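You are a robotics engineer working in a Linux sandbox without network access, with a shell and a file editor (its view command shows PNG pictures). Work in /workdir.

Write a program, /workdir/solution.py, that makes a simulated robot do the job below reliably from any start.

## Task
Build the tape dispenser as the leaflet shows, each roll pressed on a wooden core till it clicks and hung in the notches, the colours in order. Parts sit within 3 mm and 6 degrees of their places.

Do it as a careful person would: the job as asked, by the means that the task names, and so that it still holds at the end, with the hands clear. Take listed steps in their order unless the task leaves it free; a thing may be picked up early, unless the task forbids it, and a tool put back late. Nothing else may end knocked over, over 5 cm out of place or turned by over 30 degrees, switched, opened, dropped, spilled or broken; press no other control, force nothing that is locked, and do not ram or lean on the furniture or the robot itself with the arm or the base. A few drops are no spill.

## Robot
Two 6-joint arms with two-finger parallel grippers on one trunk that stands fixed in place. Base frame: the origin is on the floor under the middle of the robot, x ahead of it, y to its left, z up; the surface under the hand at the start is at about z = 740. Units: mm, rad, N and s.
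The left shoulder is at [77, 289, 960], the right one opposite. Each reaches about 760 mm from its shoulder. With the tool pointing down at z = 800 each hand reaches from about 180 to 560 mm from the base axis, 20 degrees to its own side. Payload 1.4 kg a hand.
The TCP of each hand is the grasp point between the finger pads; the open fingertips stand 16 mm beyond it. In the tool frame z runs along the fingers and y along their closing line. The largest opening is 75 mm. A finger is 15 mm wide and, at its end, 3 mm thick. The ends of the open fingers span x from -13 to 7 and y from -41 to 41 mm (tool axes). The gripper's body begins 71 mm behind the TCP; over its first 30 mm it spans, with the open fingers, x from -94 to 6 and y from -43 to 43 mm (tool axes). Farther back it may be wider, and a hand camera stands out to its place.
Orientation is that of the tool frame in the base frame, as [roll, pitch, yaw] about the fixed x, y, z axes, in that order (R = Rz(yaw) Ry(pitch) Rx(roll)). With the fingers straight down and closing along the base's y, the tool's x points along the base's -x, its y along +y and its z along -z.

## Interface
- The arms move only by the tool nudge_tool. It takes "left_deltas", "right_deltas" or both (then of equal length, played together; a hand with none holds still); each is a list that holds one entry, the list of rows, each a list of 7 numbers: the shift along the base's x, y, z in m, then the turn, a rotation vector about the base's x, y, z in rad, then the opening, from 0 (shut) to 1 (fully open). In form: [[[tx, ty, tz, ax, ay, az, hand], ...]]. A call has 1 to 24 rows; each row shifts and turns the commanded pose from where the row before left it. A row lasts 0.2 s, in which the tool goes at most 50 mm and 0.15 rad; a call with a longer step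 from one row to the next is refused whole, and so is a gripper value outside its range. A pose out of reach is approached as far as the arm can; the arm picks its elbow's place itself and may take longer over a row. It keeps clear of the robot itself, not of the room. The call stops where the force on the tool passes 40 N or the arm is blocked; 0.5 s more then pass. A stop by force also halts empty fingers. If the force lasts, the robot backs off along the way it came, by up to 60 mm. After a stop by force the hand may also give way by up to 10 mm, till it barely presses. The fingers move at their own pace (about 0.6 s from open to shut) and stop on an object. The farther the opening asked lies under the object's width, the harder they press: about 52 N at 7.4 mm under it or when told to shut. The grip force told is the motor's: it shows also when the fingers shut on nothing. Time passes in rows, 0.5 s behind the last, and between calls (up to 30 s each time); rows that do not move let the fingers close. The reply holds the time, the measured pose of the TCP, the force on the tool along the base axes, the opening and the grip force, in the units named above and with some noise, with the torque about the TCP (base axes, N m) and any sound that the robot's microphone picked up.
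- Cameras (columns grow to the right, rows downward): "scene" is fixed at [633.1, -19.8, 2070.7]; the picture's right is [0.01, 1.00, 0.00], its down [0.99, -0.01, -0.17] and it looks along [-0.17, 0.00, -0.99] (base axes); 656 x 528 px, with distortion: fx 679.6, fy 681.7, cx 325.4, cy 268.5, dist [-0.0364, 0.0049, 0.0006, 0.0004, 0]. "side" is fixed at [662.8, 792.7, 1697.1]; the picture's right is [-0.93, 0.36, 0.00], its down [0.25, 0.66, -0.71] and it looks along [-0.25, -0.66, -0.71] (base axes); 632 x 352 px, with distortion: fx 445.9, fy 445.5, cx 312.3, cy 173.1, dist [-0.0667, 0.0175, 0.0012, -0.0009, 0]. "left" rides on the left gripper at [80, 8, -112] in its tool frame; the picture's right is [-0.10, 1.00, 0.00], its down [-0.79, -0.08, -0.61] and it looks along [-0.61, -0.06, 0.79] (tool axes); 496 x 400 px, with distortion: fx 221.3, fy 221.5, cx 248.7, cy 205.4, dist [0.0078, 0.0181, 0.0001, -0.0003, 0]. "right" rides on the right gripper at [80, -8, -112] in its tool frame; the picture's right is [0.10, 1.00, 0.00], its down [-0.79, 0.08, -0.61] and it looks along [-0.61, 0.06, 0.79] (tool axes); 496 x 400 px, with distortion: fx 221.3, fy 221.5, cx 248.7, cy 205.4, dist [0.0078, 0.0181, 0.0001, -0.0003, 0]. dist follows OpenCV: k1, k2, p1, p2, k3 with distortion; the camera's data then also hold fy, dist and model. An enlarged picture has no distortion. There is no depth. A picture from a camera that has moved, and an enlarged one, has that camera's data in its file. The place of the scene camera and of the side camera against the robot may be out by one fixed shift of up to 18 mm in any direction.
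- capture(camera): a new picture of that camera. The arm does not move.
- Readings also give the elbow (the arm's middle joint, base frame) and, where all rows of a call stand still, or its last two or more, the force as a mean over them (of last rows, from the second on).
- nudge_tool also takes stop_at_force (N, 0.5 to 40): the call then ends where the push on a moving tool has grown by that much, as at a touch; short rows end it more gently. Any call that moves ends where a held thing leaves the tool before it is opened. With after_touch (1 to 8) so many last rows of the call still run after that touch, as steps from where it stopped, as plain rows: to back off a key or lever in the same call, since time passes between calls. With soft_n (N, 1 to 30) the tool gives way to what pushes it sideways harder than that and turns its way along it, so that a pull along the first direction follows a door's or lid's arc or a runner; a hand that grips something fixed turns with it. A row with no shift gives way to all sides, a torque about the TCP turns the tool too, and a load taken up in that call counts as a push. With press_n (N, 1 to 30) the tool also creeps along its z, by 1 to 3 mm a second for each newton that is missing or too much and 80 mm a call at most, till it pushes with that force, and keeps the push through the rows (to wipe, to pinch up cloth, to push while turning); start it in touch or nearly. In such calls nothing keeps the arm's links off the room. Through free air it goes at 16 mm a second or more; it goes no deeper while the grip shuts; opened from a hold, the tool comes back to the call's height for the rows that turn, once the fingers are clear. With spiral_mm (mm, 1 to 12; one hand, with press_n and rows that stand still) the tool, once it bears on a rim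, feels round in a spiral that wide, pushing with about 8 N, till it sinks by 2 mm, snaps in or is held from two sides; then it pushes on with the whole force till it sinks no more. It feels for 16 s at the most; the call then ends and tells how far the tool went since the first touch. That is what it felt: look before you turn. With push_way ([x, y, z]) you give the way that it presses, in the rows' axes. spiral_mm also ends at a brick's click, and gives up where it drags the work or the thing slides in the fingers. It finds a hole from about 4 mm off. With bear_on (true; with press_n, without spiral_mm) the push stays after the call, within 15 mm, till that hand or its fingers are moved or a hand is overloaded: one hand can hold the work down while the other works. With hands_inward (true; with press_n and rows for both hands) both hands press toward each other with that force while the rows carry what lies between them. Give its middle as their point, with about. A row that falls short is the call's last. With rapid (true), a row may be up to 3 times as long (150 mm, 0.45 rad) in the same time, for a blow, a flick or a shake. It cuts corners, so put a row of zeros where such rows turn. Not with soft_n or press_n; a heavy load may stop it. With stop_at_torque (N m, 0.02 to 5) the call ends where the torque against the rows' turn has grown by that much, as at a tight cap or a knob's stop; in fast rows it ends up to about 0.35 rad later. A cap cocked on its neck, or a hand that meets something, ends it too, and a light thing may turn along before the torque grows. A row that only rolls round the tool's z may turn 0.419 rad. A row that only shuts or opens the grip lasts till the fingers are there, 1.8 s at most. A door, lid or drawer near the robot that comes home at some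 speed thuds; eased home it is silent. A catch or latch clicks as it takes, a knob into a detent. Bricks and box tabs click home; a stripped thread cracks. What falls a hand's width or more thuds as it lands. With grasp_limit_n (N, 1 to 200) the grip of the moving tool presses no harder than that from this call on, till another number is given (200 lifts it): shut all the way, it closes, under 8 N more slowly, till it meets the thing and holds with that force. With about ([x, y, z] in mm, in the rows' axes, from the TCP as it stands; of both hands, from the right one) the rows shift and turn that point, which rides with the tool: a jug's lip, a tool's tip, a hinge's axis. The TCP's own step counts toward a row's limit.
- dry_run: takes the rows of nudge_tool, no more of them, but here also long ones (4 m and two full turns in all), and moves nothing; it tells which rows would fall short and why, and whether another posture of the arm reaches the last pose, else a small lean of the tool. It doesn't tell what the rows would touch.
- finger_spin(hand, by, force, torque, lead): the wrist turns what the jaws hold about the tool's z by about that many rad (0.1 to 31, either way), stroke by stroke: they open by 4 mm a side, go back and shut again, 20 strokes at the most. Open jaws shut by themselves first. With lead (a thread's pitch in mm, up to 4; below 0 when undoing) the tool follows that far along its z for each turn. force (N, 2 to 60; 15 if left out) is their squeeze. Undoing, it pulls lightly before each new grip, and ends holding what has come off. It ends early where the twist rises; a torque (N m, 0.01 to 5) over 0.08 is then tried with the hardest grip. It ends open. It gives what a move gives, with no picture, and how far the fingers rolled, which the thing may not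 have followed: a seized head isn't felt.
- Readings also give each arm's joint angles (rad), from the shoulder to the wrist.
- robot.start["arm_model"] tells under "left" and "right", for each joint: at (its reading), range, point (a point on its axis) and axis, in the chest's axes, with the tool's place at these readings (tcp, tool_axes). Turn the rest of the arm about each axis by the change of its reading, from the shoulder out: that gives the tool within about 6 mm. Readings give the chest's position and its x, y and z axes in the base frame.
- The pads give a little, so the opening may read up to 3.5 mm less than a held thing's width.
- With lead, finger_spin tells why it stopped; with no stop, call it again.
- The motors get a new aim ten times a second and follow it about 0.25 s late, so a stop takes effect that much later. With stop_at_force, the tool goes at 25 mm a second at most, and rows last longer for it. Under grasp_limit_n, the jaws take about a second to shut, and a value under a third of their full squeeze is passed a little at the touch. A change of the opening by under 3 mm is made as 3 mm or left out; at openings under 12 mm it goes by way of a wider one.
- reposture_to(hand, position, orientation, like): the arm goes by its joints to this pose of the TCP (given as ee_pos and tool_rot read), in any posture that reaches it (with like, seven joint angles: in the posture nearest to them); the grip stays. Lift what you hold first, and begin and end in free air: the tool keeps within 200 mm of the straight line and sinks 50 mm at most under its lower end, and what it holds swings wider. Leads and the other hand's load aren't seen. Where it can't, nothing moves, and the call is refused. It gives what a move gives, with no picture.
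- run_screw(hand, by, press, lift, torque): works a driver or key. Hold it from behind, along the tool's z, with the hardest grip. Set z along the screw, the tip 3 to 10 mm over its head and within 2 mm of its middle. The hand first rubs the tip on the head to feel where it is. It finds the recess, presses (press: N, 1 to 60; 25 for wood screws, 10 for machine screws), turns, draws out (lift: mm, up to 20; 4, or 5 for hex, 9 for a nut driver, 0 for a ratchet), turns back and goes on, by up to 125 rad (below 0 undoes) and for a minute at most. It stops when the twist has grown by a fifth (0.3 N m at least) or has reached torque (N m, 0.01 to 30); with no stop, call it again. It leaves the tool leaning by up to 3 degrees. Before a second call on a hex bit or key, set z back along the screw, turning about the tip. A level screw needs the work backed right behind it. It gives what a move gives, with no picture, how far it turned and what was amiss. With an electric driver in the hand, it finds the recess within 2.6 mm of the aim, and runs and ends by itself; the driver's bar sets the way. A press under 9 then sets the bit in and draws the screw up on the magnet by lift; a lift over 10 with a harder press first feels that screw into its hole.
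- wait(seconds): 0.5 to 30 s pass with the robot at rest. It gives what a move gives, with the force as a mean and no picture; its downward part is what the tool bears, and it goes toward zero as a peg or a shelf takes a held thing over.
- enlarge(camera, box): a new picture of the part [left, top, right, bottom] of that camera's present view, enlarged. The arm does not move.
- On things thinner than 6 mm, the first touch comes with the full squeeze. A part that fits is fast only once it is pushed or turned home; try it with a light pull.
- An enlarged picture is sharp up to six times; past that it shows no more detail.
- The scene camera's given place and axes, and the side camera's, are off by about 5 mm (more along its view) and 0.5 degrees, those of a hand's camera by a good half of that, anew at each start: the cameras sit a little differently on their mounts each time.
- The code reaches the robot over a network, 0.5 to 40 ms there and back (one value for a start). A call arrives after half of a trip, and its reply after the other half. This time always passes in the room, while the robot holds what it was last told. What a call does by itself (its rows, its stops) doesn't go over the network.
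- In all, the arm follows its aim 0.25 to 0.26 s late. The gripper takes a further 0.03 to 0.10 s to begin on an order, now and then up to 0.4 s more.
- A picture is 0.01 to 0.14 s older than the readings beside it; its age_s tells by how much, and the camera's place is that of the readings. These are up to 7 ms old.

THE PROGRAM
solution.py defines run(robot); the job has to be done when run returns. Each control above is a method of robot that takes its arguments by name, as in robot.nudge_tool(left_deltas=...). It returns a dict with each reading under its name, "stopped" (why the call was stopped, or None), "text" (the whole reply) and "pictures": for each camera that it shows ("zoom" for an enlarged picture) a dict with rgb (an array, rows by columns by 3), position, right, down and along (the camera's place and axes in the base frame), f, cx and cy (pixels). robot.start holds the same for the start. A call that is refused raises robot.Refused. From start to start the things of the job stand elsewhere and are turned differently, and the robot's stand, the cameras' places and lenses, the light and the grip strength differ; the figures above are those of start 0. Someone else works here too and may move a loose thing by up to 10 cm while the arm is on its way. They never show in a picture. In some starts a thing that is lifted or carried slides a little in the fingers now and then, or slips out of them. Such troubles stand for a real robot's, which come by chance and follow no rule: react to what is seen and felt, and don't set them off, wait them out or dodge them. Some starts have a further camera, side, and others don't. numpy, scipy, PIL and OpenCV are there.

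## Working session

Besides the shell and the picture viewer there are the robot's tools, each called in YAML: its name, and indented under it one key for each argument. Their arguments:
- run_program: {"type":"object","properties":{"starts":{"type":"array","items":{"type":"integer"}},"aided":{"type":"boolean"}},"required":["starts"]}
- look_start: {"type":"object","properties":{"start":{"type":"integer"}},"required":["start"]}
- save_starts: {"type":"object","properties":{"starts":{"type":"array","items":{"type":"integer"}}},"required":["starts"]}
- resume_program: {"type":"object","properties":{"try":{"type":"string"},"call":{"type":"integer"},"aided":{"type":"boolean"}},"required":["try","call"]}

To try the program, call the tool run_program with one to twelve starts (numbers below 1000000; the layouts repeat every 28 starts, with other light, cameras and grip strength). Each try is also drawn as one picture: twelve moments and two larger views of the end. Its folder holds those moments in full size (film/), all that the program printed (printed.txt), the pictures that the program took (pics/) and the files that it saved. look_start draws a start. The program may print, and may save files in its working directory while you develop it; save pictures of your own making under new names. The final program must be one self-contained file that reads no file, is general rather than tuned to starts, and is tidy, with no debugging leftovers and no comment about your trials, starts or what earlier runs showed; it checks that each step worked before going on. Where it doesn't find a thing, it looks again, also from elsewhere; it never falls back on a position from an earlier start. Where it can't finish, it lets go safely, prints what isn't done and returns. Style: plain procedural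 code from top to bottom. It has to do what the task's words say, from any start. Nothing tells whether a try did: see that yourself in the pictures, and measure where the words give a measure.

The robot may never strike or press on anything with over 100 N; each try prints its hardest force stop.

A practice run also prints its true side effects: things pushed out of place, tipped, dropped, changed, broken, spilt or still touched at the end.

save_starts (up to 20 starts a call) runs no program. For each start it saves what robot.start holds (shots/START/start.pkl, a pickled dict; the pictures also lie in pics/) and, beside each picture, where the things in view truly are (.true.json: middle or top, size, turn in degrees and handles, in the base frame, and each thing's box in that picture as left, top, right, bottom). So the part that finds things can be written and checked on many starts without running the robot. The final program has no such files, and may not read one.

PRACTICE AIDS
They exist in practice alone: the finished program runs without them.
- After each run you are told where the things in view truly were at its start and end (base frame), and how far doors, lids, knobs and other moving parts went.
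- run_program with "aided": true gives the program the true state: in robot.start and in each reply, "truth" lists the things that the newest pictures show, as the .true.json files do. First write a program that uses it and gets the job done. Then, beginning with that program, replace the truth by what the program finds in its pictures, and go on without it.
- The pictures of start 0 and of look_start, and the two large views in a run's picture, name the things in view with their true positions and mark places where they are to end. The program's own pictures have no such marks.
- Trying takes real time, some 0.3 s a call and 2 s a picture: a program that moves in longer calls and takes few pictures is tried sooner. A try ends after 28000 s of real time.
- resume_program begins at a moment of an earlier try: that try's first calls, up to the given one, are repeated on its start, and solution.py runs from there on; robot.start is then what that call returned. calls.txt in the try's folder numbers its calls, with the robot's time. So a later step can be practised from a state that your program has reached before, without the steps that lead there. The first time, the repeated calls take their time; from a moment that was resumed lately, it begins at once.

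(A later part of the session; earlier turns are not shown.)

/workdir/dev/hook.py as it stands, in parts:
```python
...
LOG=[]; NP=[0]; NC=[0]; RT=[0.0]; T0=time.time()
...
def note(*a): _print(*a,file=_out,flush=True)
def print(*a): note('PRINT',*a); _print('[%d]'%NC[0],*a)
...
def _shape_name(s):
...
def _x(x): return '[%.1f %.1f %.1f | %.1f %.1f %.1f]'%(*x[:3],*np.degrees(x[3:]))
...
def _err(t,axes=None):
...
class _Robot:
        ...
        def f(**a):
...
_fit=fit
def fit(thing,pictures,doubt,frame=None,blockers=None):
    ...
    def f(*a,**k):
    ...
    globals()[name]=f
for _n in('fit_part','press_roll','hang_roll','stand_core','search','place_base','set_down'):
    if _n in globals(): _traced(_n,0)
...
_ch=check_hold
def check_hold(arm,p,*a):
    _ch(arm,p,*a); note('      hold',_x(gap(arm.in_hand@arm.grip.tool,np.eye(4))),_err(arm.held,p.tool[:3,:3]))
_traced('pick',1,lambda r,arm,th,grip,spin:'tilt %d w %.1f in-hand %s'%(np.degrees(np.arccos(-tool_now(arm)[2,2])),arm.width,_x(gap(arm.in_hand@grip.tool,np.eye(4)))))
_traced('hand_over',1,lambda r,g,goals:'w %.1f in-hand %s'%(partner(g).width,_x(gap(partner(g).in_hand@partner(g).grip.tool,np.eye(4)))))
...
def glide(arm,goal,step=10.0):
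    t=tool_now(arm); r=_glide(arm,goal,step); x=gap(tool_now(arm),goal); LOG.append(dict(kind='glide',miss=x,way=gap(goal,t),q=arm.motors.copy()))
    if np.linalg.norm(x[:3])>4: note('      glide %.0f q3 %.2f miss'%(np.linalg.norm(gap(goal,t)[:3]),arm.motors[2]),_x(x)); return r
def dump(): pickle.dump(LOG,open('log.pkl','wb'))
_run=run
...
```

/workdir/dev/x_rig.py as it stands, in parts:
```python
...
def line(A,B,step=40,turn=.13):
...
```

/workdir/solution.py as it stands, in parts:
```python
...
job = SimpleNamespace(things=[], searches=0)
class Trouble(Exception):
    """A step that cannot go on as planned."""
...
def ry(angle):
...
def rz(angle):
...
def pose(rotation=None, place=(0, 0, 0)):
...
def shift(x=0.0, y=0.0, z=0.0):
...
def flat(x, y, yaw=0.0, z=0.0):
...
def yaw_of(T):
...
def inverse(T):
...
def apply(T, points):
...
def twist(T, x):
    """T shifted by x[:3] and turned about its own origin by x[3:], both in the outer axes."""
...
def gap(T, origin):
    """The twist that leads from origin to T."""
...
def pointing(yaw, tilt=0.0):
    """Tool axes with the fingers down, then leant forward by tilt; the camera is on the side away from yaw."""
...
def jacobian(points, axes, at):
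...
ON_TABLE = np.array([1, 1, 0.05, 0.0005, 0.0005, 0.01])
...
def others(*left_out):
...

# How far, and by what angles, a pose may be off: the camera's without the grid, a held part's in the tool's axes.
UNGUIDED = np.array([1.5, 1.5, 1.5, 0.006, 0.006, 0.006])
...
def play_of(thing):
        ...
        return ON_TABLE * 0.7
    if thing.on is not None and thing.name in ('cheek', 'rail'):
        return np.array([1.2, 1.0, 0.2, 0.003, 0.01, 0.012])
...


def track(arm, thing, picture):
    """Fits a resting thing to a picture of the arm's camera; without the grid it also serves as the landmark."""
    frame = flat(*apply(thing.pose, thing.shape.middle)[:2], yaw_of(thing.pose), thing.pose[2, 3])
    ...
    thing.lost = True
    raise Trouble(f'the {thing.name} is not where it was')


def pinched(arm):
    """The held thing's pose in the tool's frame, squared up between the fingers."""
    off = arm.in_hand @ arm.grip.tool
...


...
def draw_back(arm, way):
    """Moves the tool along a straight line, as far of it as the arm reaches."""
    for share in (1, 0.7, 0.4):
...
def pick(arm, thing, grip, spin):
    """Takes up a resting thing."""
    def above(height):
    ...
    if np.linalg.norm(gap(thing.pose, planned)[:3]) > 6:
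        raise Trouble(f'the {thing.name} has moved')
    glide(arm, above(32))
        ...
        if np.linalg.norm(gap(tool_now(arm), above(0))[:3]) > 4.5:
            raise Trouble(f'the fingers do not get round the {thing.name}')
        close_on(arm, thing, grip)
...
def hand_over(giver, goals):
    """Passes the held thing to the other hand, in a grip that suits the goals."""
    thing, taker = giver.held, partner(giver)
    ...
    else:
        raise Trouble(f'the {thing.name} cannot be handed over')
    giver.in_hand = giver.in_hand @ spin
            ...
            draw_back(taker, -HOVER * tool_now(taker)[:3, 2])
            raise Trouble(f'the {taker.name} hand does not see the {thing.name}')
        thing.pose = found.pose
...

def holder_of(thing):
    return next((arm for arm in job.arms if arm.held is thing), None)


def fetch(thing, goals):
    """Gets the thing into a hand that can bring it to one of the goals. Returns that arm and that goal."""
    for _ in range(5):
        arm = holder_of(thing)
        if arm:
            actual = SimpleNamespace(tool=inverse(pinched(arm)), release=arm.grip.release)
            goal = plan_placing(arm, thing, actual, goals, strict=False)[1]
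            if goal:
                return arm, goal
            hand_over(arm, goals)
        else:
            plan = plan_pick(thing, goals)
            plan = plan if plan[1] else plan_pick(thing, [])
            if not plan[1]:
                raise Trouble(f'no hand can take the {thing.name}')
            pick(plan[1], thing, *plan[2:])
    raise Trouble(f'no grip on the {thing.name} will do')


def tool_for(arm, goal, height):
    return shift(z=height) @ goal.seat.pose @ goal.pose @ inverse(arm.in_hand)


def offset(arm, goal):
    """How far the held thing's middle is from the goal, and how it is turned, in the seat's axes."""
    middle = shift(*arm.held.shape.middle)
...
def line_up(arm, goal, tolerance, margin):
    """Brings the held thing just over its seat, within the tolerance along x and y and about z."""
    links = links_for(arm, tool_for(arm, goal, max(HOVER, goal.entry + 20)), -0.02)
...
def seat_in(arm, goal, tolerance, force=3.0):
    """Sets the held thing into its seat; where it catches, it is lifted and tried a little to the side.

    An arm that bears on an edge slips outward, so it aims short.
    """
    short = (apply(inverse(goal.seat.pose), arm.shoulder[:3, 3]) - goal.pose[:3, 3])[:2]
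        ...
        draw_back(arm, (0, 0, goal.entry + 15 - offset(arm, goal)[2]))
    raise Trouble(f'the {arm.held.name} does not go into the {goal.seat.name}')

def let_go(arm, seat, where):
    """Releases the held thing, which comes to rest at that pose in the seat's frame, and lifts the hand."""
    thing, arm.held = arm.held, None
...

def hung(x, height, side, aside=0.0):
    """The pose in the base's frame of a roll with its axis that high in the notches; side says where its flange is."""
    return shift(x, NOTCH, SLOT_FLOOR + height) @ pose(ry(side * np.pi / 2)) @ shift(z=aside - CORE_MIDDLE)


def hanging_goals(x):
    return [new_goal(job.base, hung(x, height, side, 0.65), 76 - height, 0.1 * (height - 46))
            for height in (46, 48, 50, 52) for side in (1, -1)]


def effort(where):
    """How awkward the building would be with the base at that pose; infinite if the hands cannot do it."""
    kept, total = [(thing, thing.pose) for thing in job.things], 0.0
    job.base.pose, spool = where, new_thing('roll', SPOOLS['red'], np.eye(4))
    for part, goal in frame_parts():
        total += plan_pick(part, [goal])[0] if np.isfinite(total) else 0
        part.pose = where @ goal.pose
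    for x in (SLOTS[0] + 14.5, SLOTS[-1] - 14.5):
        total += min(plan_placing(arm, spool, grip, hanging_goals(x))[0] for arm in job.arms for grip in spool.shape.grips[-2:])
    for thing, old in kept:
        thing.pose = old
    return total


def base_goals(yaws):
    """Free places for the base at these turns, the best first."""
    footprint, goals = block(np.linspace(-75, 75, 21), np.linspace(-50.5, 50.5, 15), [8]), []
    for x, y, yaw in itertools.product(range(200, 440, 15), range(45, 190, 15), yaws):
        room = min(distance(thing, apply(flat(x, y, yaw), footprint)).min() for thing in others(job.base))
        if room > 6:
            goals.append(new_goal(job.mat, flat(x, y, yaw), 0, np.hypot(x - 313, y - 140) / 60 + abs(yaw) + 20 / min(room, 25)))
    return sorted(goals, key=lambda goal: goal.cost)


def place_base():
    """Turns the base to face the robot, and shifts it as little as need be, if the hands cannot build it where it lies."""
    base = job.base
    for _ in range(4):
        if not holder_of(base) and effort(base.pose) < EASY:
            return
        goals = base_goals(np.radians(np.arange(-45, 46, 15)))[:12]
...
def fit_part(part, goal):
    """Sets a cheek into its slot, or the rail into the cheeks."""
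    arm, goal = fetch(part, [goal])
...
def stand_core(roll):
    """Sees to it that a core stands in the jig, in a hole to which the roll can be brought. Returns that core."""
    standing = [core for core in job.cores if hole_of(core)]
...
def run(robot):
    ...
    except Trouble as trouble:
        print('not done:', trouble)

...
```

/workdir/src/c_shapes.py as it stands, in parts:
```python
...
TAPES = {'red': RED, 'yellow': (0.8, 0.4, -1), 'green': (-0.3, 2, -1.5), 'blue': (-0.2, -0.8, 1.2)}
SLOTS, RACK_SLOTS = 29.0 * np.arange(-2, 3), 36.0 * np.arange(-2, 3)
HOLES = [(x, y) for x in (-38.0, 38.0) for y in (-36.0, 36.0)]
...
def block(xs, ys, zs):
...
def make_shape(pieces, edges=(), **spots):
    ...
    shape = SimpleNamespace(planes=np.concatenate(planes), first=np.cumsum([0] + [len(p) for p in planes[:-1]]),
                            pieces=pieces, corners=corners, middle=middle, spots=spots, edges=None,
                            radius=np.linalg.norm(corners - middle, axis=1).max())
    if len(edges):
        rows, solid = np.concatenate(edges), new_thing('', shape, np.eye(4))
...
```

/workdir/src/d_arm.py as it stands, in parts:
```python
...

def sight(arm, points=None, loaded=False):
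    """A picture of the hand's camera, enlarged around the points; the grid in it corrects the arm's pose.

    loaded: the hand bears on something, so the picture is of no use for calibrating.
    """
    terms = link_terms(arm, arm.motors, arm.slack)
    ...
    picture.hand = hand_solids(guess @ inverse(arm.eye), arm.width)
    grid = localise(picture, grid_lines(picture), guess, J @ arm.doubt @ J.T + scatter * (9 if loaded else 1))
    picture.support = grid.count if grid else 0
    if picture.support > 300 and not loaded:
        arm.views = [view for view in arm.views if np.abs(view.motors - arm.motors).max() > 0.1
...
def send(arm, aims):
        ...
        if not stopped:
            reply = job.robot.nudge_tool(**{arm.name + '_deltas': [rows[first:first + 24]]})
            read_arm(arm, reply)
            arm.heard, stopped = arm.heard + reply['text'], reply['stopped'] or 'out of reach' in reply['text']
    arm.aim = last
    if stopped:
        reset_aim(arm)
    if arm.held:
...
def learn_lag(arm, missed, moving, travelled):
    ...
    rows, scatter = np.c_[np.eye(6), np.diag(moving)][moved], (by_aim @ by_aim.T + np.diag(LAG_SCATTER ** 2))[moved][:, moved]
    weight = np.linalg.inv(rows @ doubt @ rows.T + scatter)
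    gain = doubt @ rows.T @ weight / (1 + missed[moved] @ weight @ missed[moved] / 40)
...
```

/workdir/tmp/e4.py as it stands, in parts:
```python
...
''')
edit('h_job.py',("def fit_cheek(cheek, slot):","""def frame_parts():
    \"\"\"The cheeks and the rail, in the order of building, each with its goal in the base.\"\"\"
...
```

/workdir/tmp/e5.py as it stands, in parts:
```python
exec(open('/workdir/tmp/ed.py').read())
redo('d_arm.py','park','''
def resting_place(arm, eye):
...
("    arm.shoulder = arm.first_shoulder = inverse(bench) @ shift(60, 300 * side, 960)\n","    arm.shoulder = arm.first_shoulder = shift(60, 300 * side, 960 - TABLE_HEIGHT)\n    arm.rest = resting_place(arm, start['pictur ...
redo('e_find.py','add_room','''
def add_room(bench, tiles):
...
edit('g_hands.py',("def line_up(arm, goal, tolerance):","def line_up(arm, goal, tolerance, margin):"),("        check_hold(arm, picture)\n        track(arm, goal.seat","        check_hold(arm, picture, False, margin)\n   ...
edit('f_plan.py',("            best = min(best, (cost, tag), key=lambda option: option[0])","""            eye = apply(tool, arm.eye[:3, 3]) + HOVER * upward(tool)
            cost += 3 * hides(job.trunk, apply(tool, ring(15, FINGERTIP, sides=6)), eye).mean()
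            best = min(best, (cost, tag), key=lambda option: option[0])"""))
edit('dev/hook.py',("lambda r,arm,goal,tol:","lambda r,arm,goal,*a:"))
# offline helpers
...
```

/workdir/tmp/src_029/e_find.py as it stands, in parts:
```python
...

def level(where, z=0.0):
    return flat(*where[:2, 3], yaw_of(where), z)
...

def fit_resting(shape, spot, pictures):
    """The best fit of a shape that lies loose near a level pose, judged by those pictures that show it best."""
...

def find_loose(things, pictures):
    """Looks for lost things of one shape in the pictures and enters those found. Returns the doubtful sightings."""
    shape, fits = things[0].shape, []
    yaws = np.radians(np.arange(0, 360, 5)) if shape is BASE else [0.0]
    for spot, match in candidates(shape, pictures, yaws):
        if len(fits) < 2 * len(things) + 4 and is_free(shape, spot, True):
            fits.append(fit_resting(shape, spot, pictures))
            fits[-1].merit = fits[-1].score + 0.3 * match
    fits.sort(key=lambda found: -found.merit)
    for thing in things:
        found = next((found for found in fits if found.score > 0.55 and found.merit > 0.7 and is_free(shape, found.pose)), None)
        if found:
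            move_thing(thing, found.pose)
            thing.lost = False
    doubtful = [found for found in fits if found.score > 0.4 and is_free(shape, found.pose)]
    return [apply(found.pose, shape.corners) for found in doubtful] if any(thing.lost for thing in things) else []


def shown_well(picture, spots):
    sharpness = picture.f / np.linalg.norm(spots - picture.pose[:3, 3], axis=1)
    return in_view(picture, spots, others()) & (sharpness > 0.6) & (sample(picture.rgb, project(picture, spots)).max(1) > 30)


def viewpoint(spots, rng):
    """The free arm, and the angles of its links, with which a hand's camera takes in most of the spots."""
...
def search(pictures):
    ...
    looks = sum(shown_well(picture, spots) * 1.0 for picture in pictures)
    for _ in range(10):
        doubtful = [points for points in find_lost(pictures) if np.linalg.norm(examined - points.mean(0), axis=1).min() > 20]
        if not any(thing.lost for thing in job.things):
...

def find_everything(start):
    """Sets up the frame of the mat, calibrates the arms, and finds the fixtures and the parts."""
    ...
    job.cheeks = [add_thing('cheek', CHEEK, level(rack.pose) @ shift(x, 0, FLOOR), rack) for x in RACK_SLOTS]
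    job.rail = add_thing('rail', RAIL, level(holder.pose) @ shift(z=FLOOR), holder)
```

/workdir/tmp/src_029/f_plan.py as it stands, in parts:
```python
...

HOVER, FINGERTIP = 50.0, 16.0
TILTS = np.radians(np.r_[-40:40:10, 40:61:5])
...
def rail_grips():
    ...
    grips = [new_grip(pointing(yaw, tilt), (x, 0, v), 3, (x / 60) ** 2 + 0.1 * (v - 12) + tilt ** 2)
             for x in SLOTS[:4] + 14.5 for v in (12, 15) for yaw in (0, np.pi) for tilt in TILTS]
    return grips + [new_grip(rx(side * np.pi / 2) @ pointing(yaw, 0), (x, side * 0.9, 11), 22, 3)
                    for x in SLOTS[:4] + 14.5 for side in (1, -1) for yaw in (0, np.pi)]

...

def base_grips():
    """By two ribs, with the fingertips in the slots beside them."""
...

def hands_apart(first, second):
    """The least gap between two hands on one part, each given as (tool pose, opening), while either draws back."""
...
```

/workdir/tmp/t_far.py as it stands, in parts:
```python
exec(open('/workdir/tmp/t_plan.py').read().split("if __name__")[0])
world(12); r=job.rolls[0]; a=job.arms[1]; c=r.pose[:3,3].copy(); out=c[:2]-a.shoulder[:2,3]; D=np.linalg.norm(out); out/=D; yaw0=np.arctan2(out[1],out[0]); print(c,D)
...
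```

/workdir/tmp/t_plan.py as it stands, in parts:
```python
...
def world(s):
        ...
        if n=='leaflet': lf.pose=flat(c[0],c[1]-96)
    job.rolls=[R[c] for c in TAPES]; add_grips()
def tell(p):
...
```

```bash
cd /workdir; cp -r src tmp/src_029b; cat > tmp/e1.py <<'E'
exec(open('/workdir/tmp/ed.py').read())
edit('c_shapes.py',
("""                            pieces=pieces, corners=corners, middle=middle, spots=spots, edges=None,
                            radius=np.linalg.norm(corners - middle, axis=1).max())""",
"""                            pieces=pieces, corners=corners, middle=middle, spots=spots, edges=None,
                            radius=np.linalg.norm(corners - middle, axis=1).max(),
                            grips=[], turns=[np.eye(4)], stores=[], seats=[])"""),
("SLOTS, RACK_SLOTS = 29.0 * np.arange(-2, 3), 36.0 * np.arange(-2, 3)",
 "SLOTS, GAPS, RACK_SLOTS = 29.0 * np.arange(-2, 3), 29.0 * np.arange(-1.5, 2), 36.0 * np.arange(-2, 3)"))

# ---- finding
redo('e_find.py','is_free','''
def holder_of(thing):
    return next((arm for arm in job.arms if arm.held is thing), None)


def is_free(shape, where, seat=None, roughly=False):
    """Whether a shape can stand there without cutting into anything but its seat; roughly tries only its heart."""
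    heart = apply(where, shape.middle + 0.4 * (shape.skin - shape.middle))
    inner = np.r_[heart, heart * (1, 1, 0) + (0, 0, 6), apply(where, shape.skin[:0] if roughly else shape.skin)]
    things = others(job.jig if shape is CORE else seat, *(arm.held for arm in job.arms))
    return room_for(inner, np.zeros(len(inner)), things) > -3


def play_of(thing):
    """How far a resting thing may be from where it was last seen, along and about its own level axes."""
    if not thing.shape.grips:
        return ON_TABLE * 0.7
    if thing.shape.stores and thing.shape.seats and thing.on not in (None, job.mat):
        return np.array([1.2, 1.0, 0.2, 0.003, 0.01, 0.012])
    if abs(thing.pose[2, :3]).max() < 0.99:
        return np.array([2.5, 2.5, 0.8, 0.05, 0.05, 0.001])
    return ON_TABLE * (2.5, 2.5, 2, 2, 2, 2.5 if len(thing.shape.turns) == 1 else 0.01)


def level_frame(thing):
    return flat(*apply(thing.pose, thing.shape.middle)[:2], yaw_of(thing.pose), thing.pose[2, 3])
''')
edit('e_find.py',("if thing.shape.stores and thing.shape.seats and thing.on not in (None, job.mat):","if thing.on is not None and thing.name in ('cheek', 'rail'):"))
redo('e_find.py','fit_resting','''
def fit_resting(thing, guesses, pictures, seat=None):
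    """The best fit of a thing near the guesses (pose, doubt), judged by those pictures that show it best."""
    shape, fits = thing.shape, []
    for guess, doubt in guesses:
        riders = [new_thing('', rider.shape, guess @ inverse(thing.pose) @ rider.pose) for rider in job.things if rider.on is thing]
        found = fit(new_thing('', shape, guess), pictures, doubt, shift(*apply(guess, shape.middle)), others() + riders)
        each = [evidence(shape, found.pose, [picture], blockers=others() + riders) for picture in pictures]
        strength, expected = np.cumsum(sorted(each, key=lambda pair: -pair[0] / (pair[1] + 5)), axis=0).T
        found.score, found.seat = (strength / (expected + 25)).max() - 0.06 * (abs(guess[2, :3]).max() < 0.99), seat
        fits.append(found)
        if not 0.3 < max(found.score for found in fits) < 0.8:
            break
    return max(fits, key=lambda found: found.score)
''')
redo('e_find.py','find_loose','''
def find_loose(things, pictures):
    """Looks for lost things of one shape in the pictures and enters those found. Returns the doubtful sightings."""
    first, shape, fits = things[0], things[0].shape, []
    for spot, match in candidates(shape, pictures, TURNS if shape is BASE else [0.0]) if shape.spots else ():
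        if len(fits) < 2 * len(things) + 4 and is_free(shape, spot, roughly=True):
            fits.append(fit_resting(first, resting_poses(shape, spot), pictures))
            fits[-1].merit = fits[-1].score + 0.3 * match
    likely = [new_thing(first.name, shape, goal.seat.pose @ goal.pose, goal.seat)
              for goal in shape.stores + shape.seats if not goal.seat.lost]
    for thing in likely + [thing for thing in things if thing.pose[:3, 3].any() and not thing.fallen]:
        if is_free(shape, thing.pose, thing.on):
            fits.append(fit_resting(first, [(thing.pose, play_of(thing))], pictures, thing.on))
            fits[-1].merit = fits[-1].score + 0.12
    fits.sort(key=lambda found: -found.merit)
    for thing in things:
        for found in fits:
            if thing.lost and found.score > 0.55 and found.merit > 0.7 and is_free(shape, found.pose, found.seat):
                move_thing(thing, found.pose)
                thing.lost, thing.fallen, thing.on = False, False, found.seat
    doubtful = [found for found in fits if found.score > 0.4 and is_free(shape, found.pose, found.seat)]
    return [apply(found.pose, shape.corners) for found in doubtful] if any(thing.lost for thing in things) else []
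''')
edit('e_find.py',("def level(where, z=0.0):","TURNS = np.radians(np.arange(0, 360, 5))\n\n\ndef level(where, z=0.0):"))
redo('e_find.py','viewpoint','''
def viewpoint(spots, rng, facing=None):
    """The free arm, and the angles of its links, with which a hand's camera takes in most of the spots.

    With facing, a view counts the more, the nearer it is and the better it runs along that line.
    """
    best, wide = (0, None, None), facing is not None
    for arm in [arm for arm in job.arms if not arm.held]:
        things = others() + arm_solids(partner(arm)) * bool(partner(arm).held)
        for spot in spots[rng.integers(len(spots), size=1500 if wide else 150)]:
            way = np.arctan2(*(spot - arm.shoulder[:3, 3])[1::-1]) + rng.uniform(-1.8, 1.8) * wide
            place = spot + rz(way) @ rng.uniform((-170, -60, 90 - 80 * wide), (40, 60, 170))
            tool = pose(pointing(way + rng.uniform(-1, 1), rng.uniform(-0.5, 0.5)), place)
            links = links_for(arm, tool, 0.08)
            if links is not None:
                arm.lens.pose, arm.lens.hand = tool @ arm.eye, hand_solids(tool, FULL_OPENING)
                ways = spots - arm.lens.pose[:3, 3]
                ranges = np.linalg.norm(ways, axis=1)
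                worth = (ranges < 340) * (np.abs(ways @ facing) / ranges ** 2 if wide else 1)
                if worth.sum() > best[0]:
                    worth = worth[in_view(arm.lens, spots, things)].sum()
                    if worth > best[0] and clearance(arm, links, FULL_OPENING, things) > 35:
                        best = worth, arm, links
    return best[1:]
''')
edit('e_find.py',
("""    for _ in range(10):
        doubtful = [points for points in find_lost(pictures) if np""","""    last_seen = [apply(thing.pose, thing.shape.corners) for thing in job.things if thing.lost and thing.pose[:3, 3].any()]
    for _ in range(10):
        doubtful = [points for points in find_lost(pictures) + last_seen if np"""),
("""def find_everything(start):""",'''def look_again():
    """Checks from above that the loose things are where they were last seen, and searches for those that are not."""
    tiles = look_from_above()
    for thing in others(*(arm.held for arm in job.arms)):
        if thing.shape.grips and thing.shape.spots and thing.on is not job.base:
            found = fit(thing, tiles, play_of(thing))
            thing.lost = found.score < 0.4 and found.seen > 25
    search(tiles)


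def find_everything(start):'''),
("""    job.rail = add_thing('rail', RAIL, level(holder.pose) @ shift(z=FLOOR), holder)
""","""    job.rail = add_thing('rail', RAIL, level(holder.pose) @ shift(z=FLOOR), holder)
    add_places(rack, holder)
"""))

# ---- planning
edit('f_plan.py',
("for x in SLOTS[:4] + 14.5 for v in","for x in GAPS for v in"),("for x in SLOTS[:4] + 14.5 for side in","for x in GAPS for side in"),
('''def base_grips():''','''def hooks():
    """The shut fingers, leant far over, in the hole of a roll; they draw it along its -x."""
    leans = [(tilt, pointing(0, tilt) @ rz(side * np.pi / 2)) for tilt in np.radians((50, 55, 60)) for side in (1, -1)]
    return [new_grip(axes, (25 * tilt - 17.8, 0, 10.4) + 3.5 * axes[:, 0], 0, tilt, 0) for tilt, axes in leans]


def base_grips():'''))
redo('f_plan.py','upward','''
def hung(x, height, side, aside=0.0):
    """The pose in the base's frame of a roll with its axis that high in the notches; side says where its flange is."""
    return shift(x, NOTCH, SLOT_FLOOR + height) @ pose(ry(side * np.pi / 2)) @ shift(z=aside - CORE_MIDDLE)


def add_places(rack, holder):
    """Gives each shape its stores, where it can be kept, and its seats in the dispenser."""
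    CHEEK.stores = [new_goal(rack, shift(x, 0, FLOOR), JIG_TOP - FLOOR) for x in RACK_SLOTS]
    CHEEK.seats = [new_goal(job.base, shift(x, 0, SLOT_FLOOR), BASE_TOP - SLOT_FLOOR) for x in SLOTS]
    RAIL.stores = [new_goal(holder, shift(z=FLOOR), JIG_TOP - FLOOR)]
    RAIL.seats = [new_goal(job.base, shift(0, RAIL_SLOT, SLOT_FLOOR + RAIL_SEAT), 42 - RAIL_SEAT)]
    CORE.stores = [new_goal(job.jig, shift(*hole, JIG_TOP - CORE_PIN), CORE_PIN) for hole in HOLES]
    for spool, x in zip(SPOOLS.values(), GAPS):
        spool.stores, spool.seats = CORE.stores, [new_goal(job.base, hung(x, NOTCH_SEAT, side), 0) for side in (1, -1)]


def place_of(thing, goals):
    """That one of the goals at which a thing rests, or None."""
    for goal in goals * (not thing.lost and not holder_of(thing)):
        off = inverse(goal.seat.pose @ goal.pose) @ thing.pose
        aligned = off[2, 2] if len(thing.shape.turns) > 1 else np.diag(off).min()
        if aligned > np.cos(0.09) and np.linalg.norm(apply(off, thing.shape.middle) - thing.shape.middle) < 2.8:
            return goal
    return None


def mat_goals(thing, yaws, stance=np.eye(3)):
    """Free places on the mat for a thing in that stance at these turns, the best first."""
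    corners, goals = thing.shape.corners @ stance.T, []
    low, high = corners.min(0), corners.max(0)
    footprint = block(np.linspace(low[0], high[0], 21), np.linspace(low[1], high[1], 15), [8])
    for x, y, yaw in itertools.product(range(200, 440, 15), range(45, 190, 15), yaws):
        room = min(distance(other, apply(flat(x, y, yaw), footprint)).min() for other in others(thing))
        if room > 6:
            cost = np.hypot(x - 313, y - 140) / 60 + abs(yaw) + 20 / min(room, 25)
            goals.append(new_goal(job.mat, flat(x, y, yaw, -low[2]) @ pose(stance), 0, cost))
    return sorted(goals, key=lambda goal: goal.cost)


def rising(tool):
    """The way in which a hand rises: straight up, or slanting outward where the trunk overhangs."""
    ahead = apply(inverse(job.trunk.pose), tool[:3, 3])[0]
    return job.trunk.pose[:3, :3] @ (np.clip((205 - ahead) / 40, 0, 1), 0, 1)


def upward(tool):
    """The way up along which the open fingers slide off a part."""
    way = rising(tool) - (rising(tool) @ tool[:3, 1]) * tool[:3, 1] - 0.01 * tool[:3, 2]
    return way / np.linalg.norm(way)
''')
edit('f_plan.py',('''def hands_apart(first, second):''','''def plan_drag(roll):
    """The best (cost, arm, hook, turn) for drawing a roll nearer, over free ground."""
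    best = (np.inf, None, None, None)
    spins = [spin for spin in roll.shape.turns if (roll.pose @ spin)[2, 2] > 0.99
             and room_for(apply(roll.pose @ spin, np.linspace((-10, 0, 25), (-DRAG, 0, 25), 6)), np.full(6, 25.0), others(roll)) > -1]
    for hook, arm in itertools.product(hooks(), job.arms):
        outward = roll.pose[:3, 3] - arm.shoulder[:3, 3]
        options = [(hook.cost - 3 * (roll.pose @ spin)[:3, 0] @ outward / np.linalg.norm(outward), roll.pose @ spin @ hook.tool, spin)
                   for spin in spins]
        cost, spin = best_pose(arm, options, 0, others(roll), best[0])
        if cost < best[0]:
            best = cost, arm, hook, spin
    return best


def hands_apart(first, second):'''),
("HOVER, FINGERTIP = 50.0, 16.0","HOVER, FINGERTIP, DRAG = 50.0, 16.0, 55.0"))
E
python tmp/e1.py
cat > src/g_hands.py <<'E'
# ---------------------------------------------------------------- taking, handing over and setting down

# How far, and by what angles, a pose may be off: the camera's without the grid, a held part's in the tool's axes.
UNGUIDED = np.array([1.5, 1.5, 1.5, 0.006, 0.006, 0.006])
IN_FINGERS = np.array([1.3, 0.15, 1.6, 0.002, 0.016, 0.002])
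SLID = np.array([6.0, 0.15, 6.0, 0.002, 0.15, 0.002])


def look_at(arm, *things):
    return sight(arm, np.concatenate([apply(thing.pose, thing.shape.corners) for thing in things]))


def track(arm, thing, picture):
    """Fits a resting thing to a picture of the arm's camera; without the grid it also serves as the landmark."""
    frame, shake = level_frame(thing), UNGUIDED * (not picture.support)
    for scale, needed in ((1, 0.45), (5, 0.58)):
        play = play_of(thing) * (scale, scale, 1, 1, 1, scale)
        found = fit(thing, [picture], np.hypot(play, shake), frame)
        if scale == 1 and found.seen < 20:
            return
        if found.score > needed:
            where = frame @ twist(np.eye(4), found.x * play ** 2 / (play ** 2 + shake ** 2)) @ inverse(frame) @ thing.pose
            picture.pose = where @ inverse(found.pose) @ picture.pose
            take_bearing(arm, picture)
            return move_thing(thing, where)
    thing.lost = True
    raise Trouble(f'the {thing.name} is not where it was')


def pinched(arm):
    """The held thing's pose in the tool's frame, squared up between the fingers."""
    off = arm.in_hand @ arm.grip.tool
    return pose(ry(np.arctan2(off[0, 2], off[2, 2])), off[:3, 3] * (1, 0, 1)) @ inverse(arm.grip.tool)


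def check_hold(arm, picture, fresh=False):
    """Measures how the held thing sits in the hand, if it is fresh or has clearly slid. Returns whether it may have."""
    arm.held.pose = picture.tool @ pinched(arm)
    kept, slid = (fit(arm.held, [picture], doubt, picture.tool) for doubt in (IN_FINGERS, SLID))
    if slid.score > kept.score + 0.17:
        arm.held.pose = slid.pose
    elif fresh:
        arm.held.pose = kept.pose
    arm.in_hand = inverse(picture.tool) @ arm.held.pose
    return slid.score > kept.score + 0.08


def inspect(arm, seat):
    """Has the other hand look across the fingers, which shows best how far a thing held over its seat has slid."""
    thing, tool = arm.held, tool_now(arm)
    job.searches += 1
    looker, links = viewpoint(apply(thing.pose, thing.shape.skin), np.random.default_rng(job.searches), tool[:3, 1])
    if not looker or route(looker, links) is None:
        return
    set_opening(looker, FULL_OPENING)
    travel(looker, links)
    picture = look_at(looker, thing, seat)
    track(looker, seat, picture)
    found = max((fit(thing, [picture], np.hypot(doubt, UNGUIDED / 2), tool) for doubt in (IN_FINGERS, SLID)), key=lambda found: found.score)
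    over_seat = inverse(seat.pose) @ found.pose
    park(looker)
    picture = look_at(arm, thing, seat)
    track(arm, seat, picture)
    if found.score > 0.5:
        arm.in_hand = inverse(picture.tool) @ seat.pose @ over_seat
        arm.in_hand = pinched(arm)


def close_on(arm, thing, grip):
    before = tool_now(arm)
    set_opening(arm, 0)
    arm.held, arm.grip, arm.in_hand, thing.on = thing, grip, inverse(before) @ thing.pose, None
    arm.in_hand = pinched(arm)
    check_grip(arm)


def draw_back(arm, way):
    """Moves the tool along a straight line, as far of it as the arm reaches."""
    for share in (1, 0.7, 0.4):
        goal = shift(*share * np.asarray(way)) @ tool_now(arm)
        if links_for(arm, goal, -0.02) is not None:
            return glide(arm, goal, 8)


def reach_for(arm, thing, grip):
    """Brings the open fingers round a resting thing."""
    def above(height):
        tool = thing.pose @ grip.tool
        return shift(*height * upward(tool)) @ tool

    park(partner(arm))
    set_opening(arm, grip.opening)
    travel(arm, links_for(arm, above(HOVER)))
    planned = thing.pose
    track(arm, thing, look_at(arm, thing))
    if np.linalg.norm(gap(thing.pose, planned)[:3]) > 6:
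        raise Trouble(f'the {thing.name} has moved')
    glide(arm, above(32))
    track(arm, thing, look_at(arm, thing))
    settle(arm, above(26), (0, 0, FINGERTIP), (2.5, 1.2, 9))
    glide(arm, above(0), 6)
    settle(arm, above(0), (0, 0, FINGERTIP), (1.4, 1.0, 1.4))
    if np.linalg.norm(gap(tool_now(arm), above(0))[:3]) > 4.5:
        draw_back(arm, HOVER * upward(tool_now(arm)))
        raise Trouble(f'the fingers do not get round the {thing.name}')


def pick(thing, arm, grip, spin):
    """Takes up a resting thing."""
    thing.pose = thing.pose @ spin
    reach_for(arm, thing, grip)
    try:
        close_on(arm, thing, grip)
    except Trouble:
        set_opening(arm, grip.opening)
        draw_back(arm, HOVER * upward(tool_now(arm)))
        raise
    draw_back(arm, HOVER * rising(tool_now(arm)))
    check_hold(arm, look_at(arm, thing), True)


def drag(roll, arm, hook, spin):
    """Draws a roll nearer that lies too far off to be taken."""
    roll.pose = roll.pose @ spin
    reach_for(arm, roll, hook)
    glide(arm, shift(*roll.pose[:3, :3] @ (-DRAG, 0, 2)) @ tool_now(arm), 4)
    glide(arm, shift(*roll.pose[:3, :3] @ (3, 0, 0)) @ tool_now(arm))
    roll.pose = flat(*(tool_now(arm) @ inverse(hook.tool))[:2, 3], yaw_of(roll.pose))
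    draw_back(arm, HOVER * upward(tool_now(arm)))
    track(arm, roll, look_at(arm, roll))


def hand_over(giver, goals):
    """Passes the held thing to the other hand, in a grip that suits the goals."""
    thing, taker = giver.held, partner(giver)
    for grip, spin in second_grips(giver, goals)[:12]:
        cost, giver_links, taker_links = plan_meeting(giver, giver.in_hand @ spin @ grip.tool, grip.opening)
        if np.isfinite(cost):
            break
    else:
        raise Trouble(f'the {thing.name} cannot be handed over')
    giver.in_hand = giver.in_hand @ spin
    giver.grip = SimpleNamespace(**{**vars(giver.grip), 'tool': inverse(spin) @ giver.grip.tool})
    park(taker)
    travel(giver, giver_links)
    check_hold(giver, sight(giver))
    set_opening(taker, grip.opening)
    travel(taker, taker_links)
    try:
        for back in (28, 14, 0):
            thing.pose = tool_now(giver) @ giver.in_hand
            picture, frame = look_at(taker, thing), thing.pose @ shift(*thing.shape.middle)
            near, far = (fit(thing, [picture], scale * np.repeat((1.5, 0.015), 3), frame) for scale in (1, 4))
            found = far if far.score > near.score + 0.12 else near
            if found.score < 0.4:
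                raise Trouble(f'the {taker.name} hand does not see the {thing.name}')
            thing.pose = found.pose
            if found is far:
                giver.in_hand = inverse(tool_now(giver)) @ found.pose
            glide(taker, thing.pose @ grip.tool @ shift(z=-back), 6)
        settle(taker, thing.pose @ grip.tool, (0, 0, FINGERTIP), (1.2, 0.8, 1.2))
        close_on(taker, thing, grip)
    except Trouble:
        thing.lost = thing.fallen = False
        set_opening(taker, grip.opening)
        draw_back(taker, -HOVER * tool_now(taker)[:3, 2])
        raise
    giver.held = None
    set_opening(giver, giver.grip.opening)
    draw_back(giver, -HOVER * tool_now(giver)[:3, 2])
    park(giver)
    check_hold(taker, look_at(taker, thing), True)


def fetch(thing, goals):
    """Gets the thing into a hand that can bring it to one of the goals. Returns that arm and that goal."""
    for arm in job.arms:
        if arm.held is not thing:
            put_away(arm)
    for _ in range(6):
        arm = holder_of(thing)
        if arm:
            actual = SimpleNamespace(tool=inverse(pinched(arm)), release=arm.grip.release)
            goal = plan_placing(arm, thing, actual, goals, strict=False)[1]
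            if goal:
                return arm, goal
            hand_over(arm, goals)
        elif (plan := plan_pick(thing, goals))[1] or (plan := plan_pick(thing, []))[1]:
            pick(thing, *plan[1:])
        elif any(thing.shape is shape for shape in ROLLS.values()) and (plan := plan_drag(thing))[1]:
            drag(thing, *plan[1:])
        else:
            raise Trouble(f'no hand can take the {thing.name}')
    raise Trouble(f'no grip on the {thing.name} will do')


def tool_for(arm, goal, height):
    return shift(z=height) @ goal.seat.pose @ goal.pose @ inverse(arm.in_hand)


def offset(arm, goal):
    """How far the held thing's middle is from the goal, and how it is turned, in the seat's axes."""
    middle = shift(*arm.held.shape.middle)
    return gap(inverse(goal.seat.pose) @ tool_now(arm) @ arm.in_hand @ middle, goal.pose @ middle)


def bring_over(arm, goal):
    """Carries the held thing to well above a goal."""
    links = links_for(arm, tool_for(arm, goal, max(HOVER, goal.entry + 20)), -0.02)
    park(partner(arm))
    travel(arm, links if links is not None else links_for(arm, tool_for(arm, goal, goal.entry + 20), -0.1))


def line_up(arm, goal, tolerance, wary):
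    """Brings the held thing just over its seat, within the tolerance along x and y and about z."""
    def miss():
        return np.abs(offset(arm, goal)[[0, 1, 5]] / tolerance).max()

    bring_over(arm, goal)
    for look in range(8):
        picture = look_at(arm, arm.held, goal.seat)
        suspect = check_hold(arm, picture)
        track(arm, goal.seat, picture)
        if look > 1 and miss() < 1 + 0.1 * (look - 2):
            return
        for attempt in range(4 if look else 0):
            if offset(arm, goal)[2] < goal.entry + 5:
                glide(arm, tool_for(arm, goal, goal.entry + 9))
            glide(arm, tool_for(arm, goal, goal.entry + 2.5))
            if miss() < 0.9 or offset(arm, goal)[2] > goal.entry + 9:
                break
        if not look:
            if wary or suspect:
                inspect(arm, goal.seat)
            glide(arm, tool_for(arm, goal, goal.entry + 12))


def bear_down(arm, goal, force):
    """Leads the held thing down to its goal and presses on it. Returns how high above the goal it then is."""
    path = straight_path(arm, tool_for(arm, goal, 0), 2.5)
    tool, joints, axes = arm_chain(arm, path[-1])
    torque = jacobian(joints, axes, apply(tool @ arm.in_hand, arm.held.shape.middle))[2] * -force / 1000
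    follow(arm, path + path[-1:] * 6, False, np.outer(np.r_[np.zeros(len(path)), 0.25, 0.5, 0.75, 1, 1, 1], torque))
    return offset(arm, goal)[2]


def seat_in(arm, goal, tolerance, force=3.0):
    """Sets the held thing into its seat; where it catches, it is lifted and tried a little to the side.

    An arm that bears on an edge slips outward, so it aims short.
    """
    short = (apply(inverse(goal.seat.pose), arm.shoulder[:3, 3]) - goal.pose[:3, 3])[:2]
    short /= np.linalg.norm(short)
    for attempt, aside in enumerate(((0, 0), short, (1.2, 0), (-1.2, 0), (0, 1.4), (0, -2.4), (0, 3))):
        trial = new_goal(goal.seat, shift(*(short * (force > 0) + aside)) @ goal.pose, goal.entry)
        line_up(arm, trial, tolerance, attempt % 3 == 1)
        if offset(arm, trial)[2] < goal.entry + 9:
            height = bear_down(arm, trial, force)
            if height > 3 and not force:
                height = bear_down(arm, trial, 2)
            if height < np.clip(goal.entry / 3, 2, 5):
                return
        draw_back(arm, (0, 0, max(goal.entry + 15 - offset(arm, goal)[2], 10)))
    raise Trouble(f'the {arm.held.name} does not go into the {goal.seat.name}')


def let_go(arm, seat, where):
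    """Releases the held thing, which comes to rest at that pose in the seat's frame, and lifts the hand."""
    thing, arm.held = arm.held, None
    thing.pose, thing.on = seat.pose @ where, seat
    set_opening(arm, arm.grip.release)
    draw_back(arm, HOVER * upward(tool_now(arm)))


def confirm(arm, thing, goals):
    """Looks whether a part that was let go sits at one of the goals."""
    picture = look_at(arm, thing, thing.on)
    track(arm, thing.on, picture)
    track(arm, thing, picture)
    if not place_of(thing, goals):
        raise Trouble(f'the {thing.name} does not sit in the {thing.on.name}')


def put_in(thing, goals):
    """Sets a thing into the best of these slots or holes."""
    arm, goal = fetch(thing, goals)
    seat_in(arm, goal, (0.6, 0.8, 0.011) if len(thing.shape.turns) == 1 else (0.6, 0.6, 1))
    let_go(arm, goal.seat, goal.pose)
    confirm(arm, thing, goals)


def put_down(thing, goals):
    """Puts a thing on the mat, at the best of these goals."""
    arm, goal = fetch(thing, goals)
    bring_over(arm, goal)
    check_hold(arm, look_at(arm, thing))
    glide(arm, tool_for(arm, goal, 6))
    bear_down(arm, goal, 2)
    let_go(arm, job.mat, shift(*offset(arm, goal)[:2]) @ goal.pose)
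    track(arm, thing, look_at(arm, thing))


def put_away(arm):
    """Frees a hand: what it holds goes back to a store, or else onto the mat."""
    thing = arm.held
    if thing and thing.shape.stores:
        put_in(thing, [goal for goal in thing.shape.stores if is_free(thing.shape, goal.seat.pose @ goal.pose, goal.seat)])
    elif thing:
        put_down(thing, mat_goals(thing, [0.0])[:20])


def lay_down(arm):
    """Frees a hand by lowering what it holds onto the mat just as it is."""
    if arm.held:
        put_down(arm.held, mat_goals(arm.held, [0.0, 0.7, -0.7], arm.held.pose[:3, :3])[::5])


E
cat > src/h_job.py <<'E'
# ---------------------------------------------------------------- the job

EASY = 9.0


def frame_parts():
    """The cheeks and the rail that have yet to be set in, in the order of building, each with its goal."""
    cheeks = [cheek for cheek in job.cheeks if not place_of(cheek, CHEEK.seats)]
    slots = [goal for goal in CHEEK.seats if not any(place_of(cheek, [goal]) for cheek in job.cheeks)]
    return list(zip(cheeks, slots))[::-1] + [(job.rail, goal) for goal in RAIL.seats if not place_of(job.rail, [goal])]


def hanging_goals(x):
    return [new_goal(job.base, hung(x, height, side, 0.65), 76 - height, 0.1 * (height - 46))
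            for height in (46, 48, 50, 52) for side in (1, -1)]


def effort(where):
    """How awkward the building would be with the base at that pose; infinite if the hands cannot do it."""
    kept, parts, total = [(thing, thing.pose) for thing in job.things], frame_parts(), 0.0
    job.base.pose, spool = where, new_thing('roll', SPOOLS['red'], np.eye(4))
    for part, goal in parts:
        total += plan_pick(part, [goal])[0] if np.isfinite(total) else 0
        part.pose = where @ goal.pose
    for x in GAPS[[0, -1]]:
        total += min(plan_placing(arm, spool, grip, hanging_goals(x))[0] for arm in job.arms for grip in spool.shape.grips[-2:])
    for thing, old in kept:
        thing.pose = old
    return total


def place_base():
    """Turns the base to face the robot, and shifts it as little as need be, if the hands cannot build it where it lies."""
    base = job.base
    for _ in range(4):
        if not holder_of(base) and effort(base.pose) < EASY:
            return
        goals = mat_goals(base, np.radians(np.arange(-45, 46, 15)))[:12]
        for goal in goals:
            goal.cost += effort(goal.pose)
        if not holder_of(base) and not plan_pick(base, goals)[1]:
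            goals = mat_goals(base, yaw_of(base.pose) * np.array([0.3, 0.5, 0.7]))[:60]
        put_down(base, goals)


def fit_part(part, goal):
    """Sets a cheek into its slot, or the rail into the cheeks."""
    if not holder_of(part) and not any(thing.on is job.base for thing in job.things):
        place_base()
    put_in(part, [goal])


def onto(core_pose):
    """The goal of a roll that is to go onto a core at that pose in the jig."""
    return [new_goal(job.jig, shift(*core_pose[:2, 3], JIG_TOP - CORE_PIN + ROLL_SEAT), 16.5)]


def stand_core(roll):
    """Sees to it that a core stands in the jig, in a hole to which the roll can be brought. Returns that core."""
    standing = [core for core in job.cores if place_of(core, CORE.stores)]
    if standing:
        return min(standing, key=lambda core: plan_pick(roll, onto(place_of(core, CORE.stores).pose))[0])
    goals = [new_goal(job.jig, goal.pose, goal.entry, min(plan_pick(roll, onto(goal.pose))[0], 5)) for goal in CORE.stores
             if all(distance(thing, apply(job.jig.pose @ goal.pose, ring(22, 15))).min() > 4 for thing in others(job.jig))]
    core = min(job.cores, key=lambda core: 0 if holder_of(core) else min(plan_pick(core, goals)[0], 20 + plan_pick(core, [])[0]))
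    put_in(core, goals)
    return core


def press_roll(roll, colour):
    """Presses a roll onto a core in the jig till it clicks, and lifts the two out."""
    core = stand_core(roll)
    arm, goal = fetch(roll, onto(inverse(job.jig.pose) @ core.pose))
    bring_over(arm, goal)
    track(arm, core, look_at(arm, core, job.jig))
    seat_in(arm, goal, (0.8, 0.8, 1), 5)
    forces = [15, 25, 32, 40, 47, 55]
    while 'snap' not in arm.heard and 'click' not in arm.heard:
        if not forces:
            draw_back(arm, (0, 0, HOVER))
            raise Trouble(f'the {roll.name} does not click onto its core')
        bear_down(arm, goal, forces.pop(0))
    job.things, job.cores = ([thing for thing in things if thing is not core] for things in (job.things, job.cores))
    roll.shape, arm.in_hand = SPOOLS[colour], arm.in_hand @ shift(z=-ROLL_SEAT)
    arm.grip = SimpleNamespace(**{**vars(arm.grip), 'tool': shift(z=ROLL_SEAT) @ arm.grip.tool})
    set_opening(arm, 0)
    draw_back(arm, (0, 0, HOVER))
    check_hold(arm, look_at(arm, roll), True)


def hang_roll(roll, x):
    """Lowers a roll between two cheeks till its pins are in the notches, and lets it sink home."""
    arm, goal = fetch(roll, hanging_goals(x))
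    seat_in(arm, goal, (0.6, 1.2, 0.02), 0)
    let_go(arm, job.base, hung(x, NOTCH_SEAT, np.sign(goal.pose[0, 2])))
    confirm(arm, roll, roll.shape.seats)


def open_steps():
    """The steps of the leaflet that are not done, in order, each as (its name, its function, the arguments)."""
    steps = [(f'setting in a {part.name}', fit_part, (part, goal)) for part, goal in frame_parts()]
    for roll, colour, x in zip(job.rolls, TAPES, GAPS):
        if roll.shape is not SPOOLS[colour]:
            steps.append((f'pressing the {roll.name} onto a core', press_roll, (roll, colour)))
        if not place_of(roll, roll.shape.seats):
            steps.append((f'hanging the {roll.name}', hang_roll, (roll, x)))
    return steps


def build():
    """Does the open steps one by one. After a mishap it takes stock again, and after two it takes a fresh grip."""
    mishaps = 0
    for _ in range(40):
        try:
            if mishaps:
                look_again()
            for arm in job.arms * (mishaps == 2):
                put_away(arm)
            if mishaps == 5 or not open_steps():
                return
            _, step, arguments = open_steps()[0]
            step(*arguments)
            mishaps = 0
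        except Trouble as trouble:
            print('mishap:', trouble)
            mishaps += 1
            if mishaps == 5:
                return


def leave():
    """Frees both hands and takes them clear of the work."""
    for way_out, arm in itertools.product((put_away, lay_down, park), job.arms):
        try:
            way_out(arm)
        except Trouble as trouble:
            print('mishap:', trouble)


def run(robot):
    job.robot = robot
    add_grips()
    try:
        find_everything(robot.start)
    except Trouble as trouble:
        print('nothing is built:', trouble)
        return
    build()
    leave()
    print('not done: ' + ', '.join(step[0] for step in open_steps()) if open_steps() else 'the dispenser is built')
E
python - <<'E'
exec(open('/workdir/tmp/ed.py').read())
edit('h_job.py',("if mishaps == 5 or not open_steps():","if not open_steps():"))
edit('d_arm.py',('''def sight(arm, points=None, loaded=False):
    """A picture of the hand's camera, enlarged around the points; the grid in it corrects the arm's pose.

    loaded: the hand bears on something, so the picture is of no use for calibrating.
    """''','''def sight(arm, points=None):
    """A picture of the hand's camera, enlarged around the points; the grid in it corrects the arm's pose."""'''),
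("scatter * (9 if loaded else 1))","scatter)"),("if picture.support > 300 and not loaded:","if picture.support > 300:"),
("""            reply = job.robot.nudge_tool(**{arm.name + '_deltas': [rows[first:first + 24]]})
""","""            try:
                reply = job.robot.nudge_tool(**{arm.name + '_deltas': [rows[first:first + 24]]})
            except job.robot.Refused as refusal:
                reset_aim(arm)
                raise Trouble(f'a move of the {arm.name} arm is refused') from refusal
"""))
edit('dev/hook.py',
("for _n in('fit_part','press_roll','hang_roll','stand_core','search','place_base','set_down'):","for _n in('fit_part','press_roll','hang_roll','stand_core','search','place_base','put_down','look_again','drag','inspect','leave'):"),
("""    _ch(arm,p,*a); note('      hold',_x(gap(arm.in_hand@arm.grip.tool,np.eye(4))),_err(arm.held,p.tool[:3,:3]))""",
"""    r=_ch(arm,p,*a); note('      hold',_x(gap(arm.in_hand@arm.grip.tool,np.eye(4))),_err(arm.held,p.tool[:3,:3]),'SUSPECT'*int(r)); return r"""),
("lambda r,arm,th,grip,spin:","lambda r,th,arm,grip,spin:"),
("np.linalg.norm(gap(goal,t)[:3]),arm.motors[2]),_x(x)); return r","np.linalg.norm(gap(goal,t)[:3]),arm.motors[2]),_x(x))\n    return r"),
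("def dump():","""_leave=leave
def leave():
    _leave()
    if FINAL_LOOK:
        tiles=look_from_above(); LOG.append(dict(kind='final',things=[(t.name,_shape_name(t.shape),t.pose.copy()) for t in job.things]))
        note('final',' '.join('%s %.2f/%d'%(t.name[:5],f.score,f.seen) for t in others() if t.shape.grips for f in [_fit(t,tiles,play_of(t))]))
FINAL_LOOK=True
def dump():"""))
edit('tmp/t_plan.py',("job.rolls=[R[c] for c in TAPES]; add_grips()","job.rolls=[R[c] for c in TAPES]; add_grips(); add_places(rack,h)"))
E
./mk.sh dev/hook.py; grep -n "def holder_of\|def play_of\|def hung" src/*.py; python -m pyflakes solution.py 2>&1 | head
```

```text
src/e_find.py:51:def holder_of(thing):
src/e_find.py:63:def play_of(thing):
src/f_plan.py:74:def hung(x, height, side, aside=0.0):
python3.13: No module named pyflakes
```

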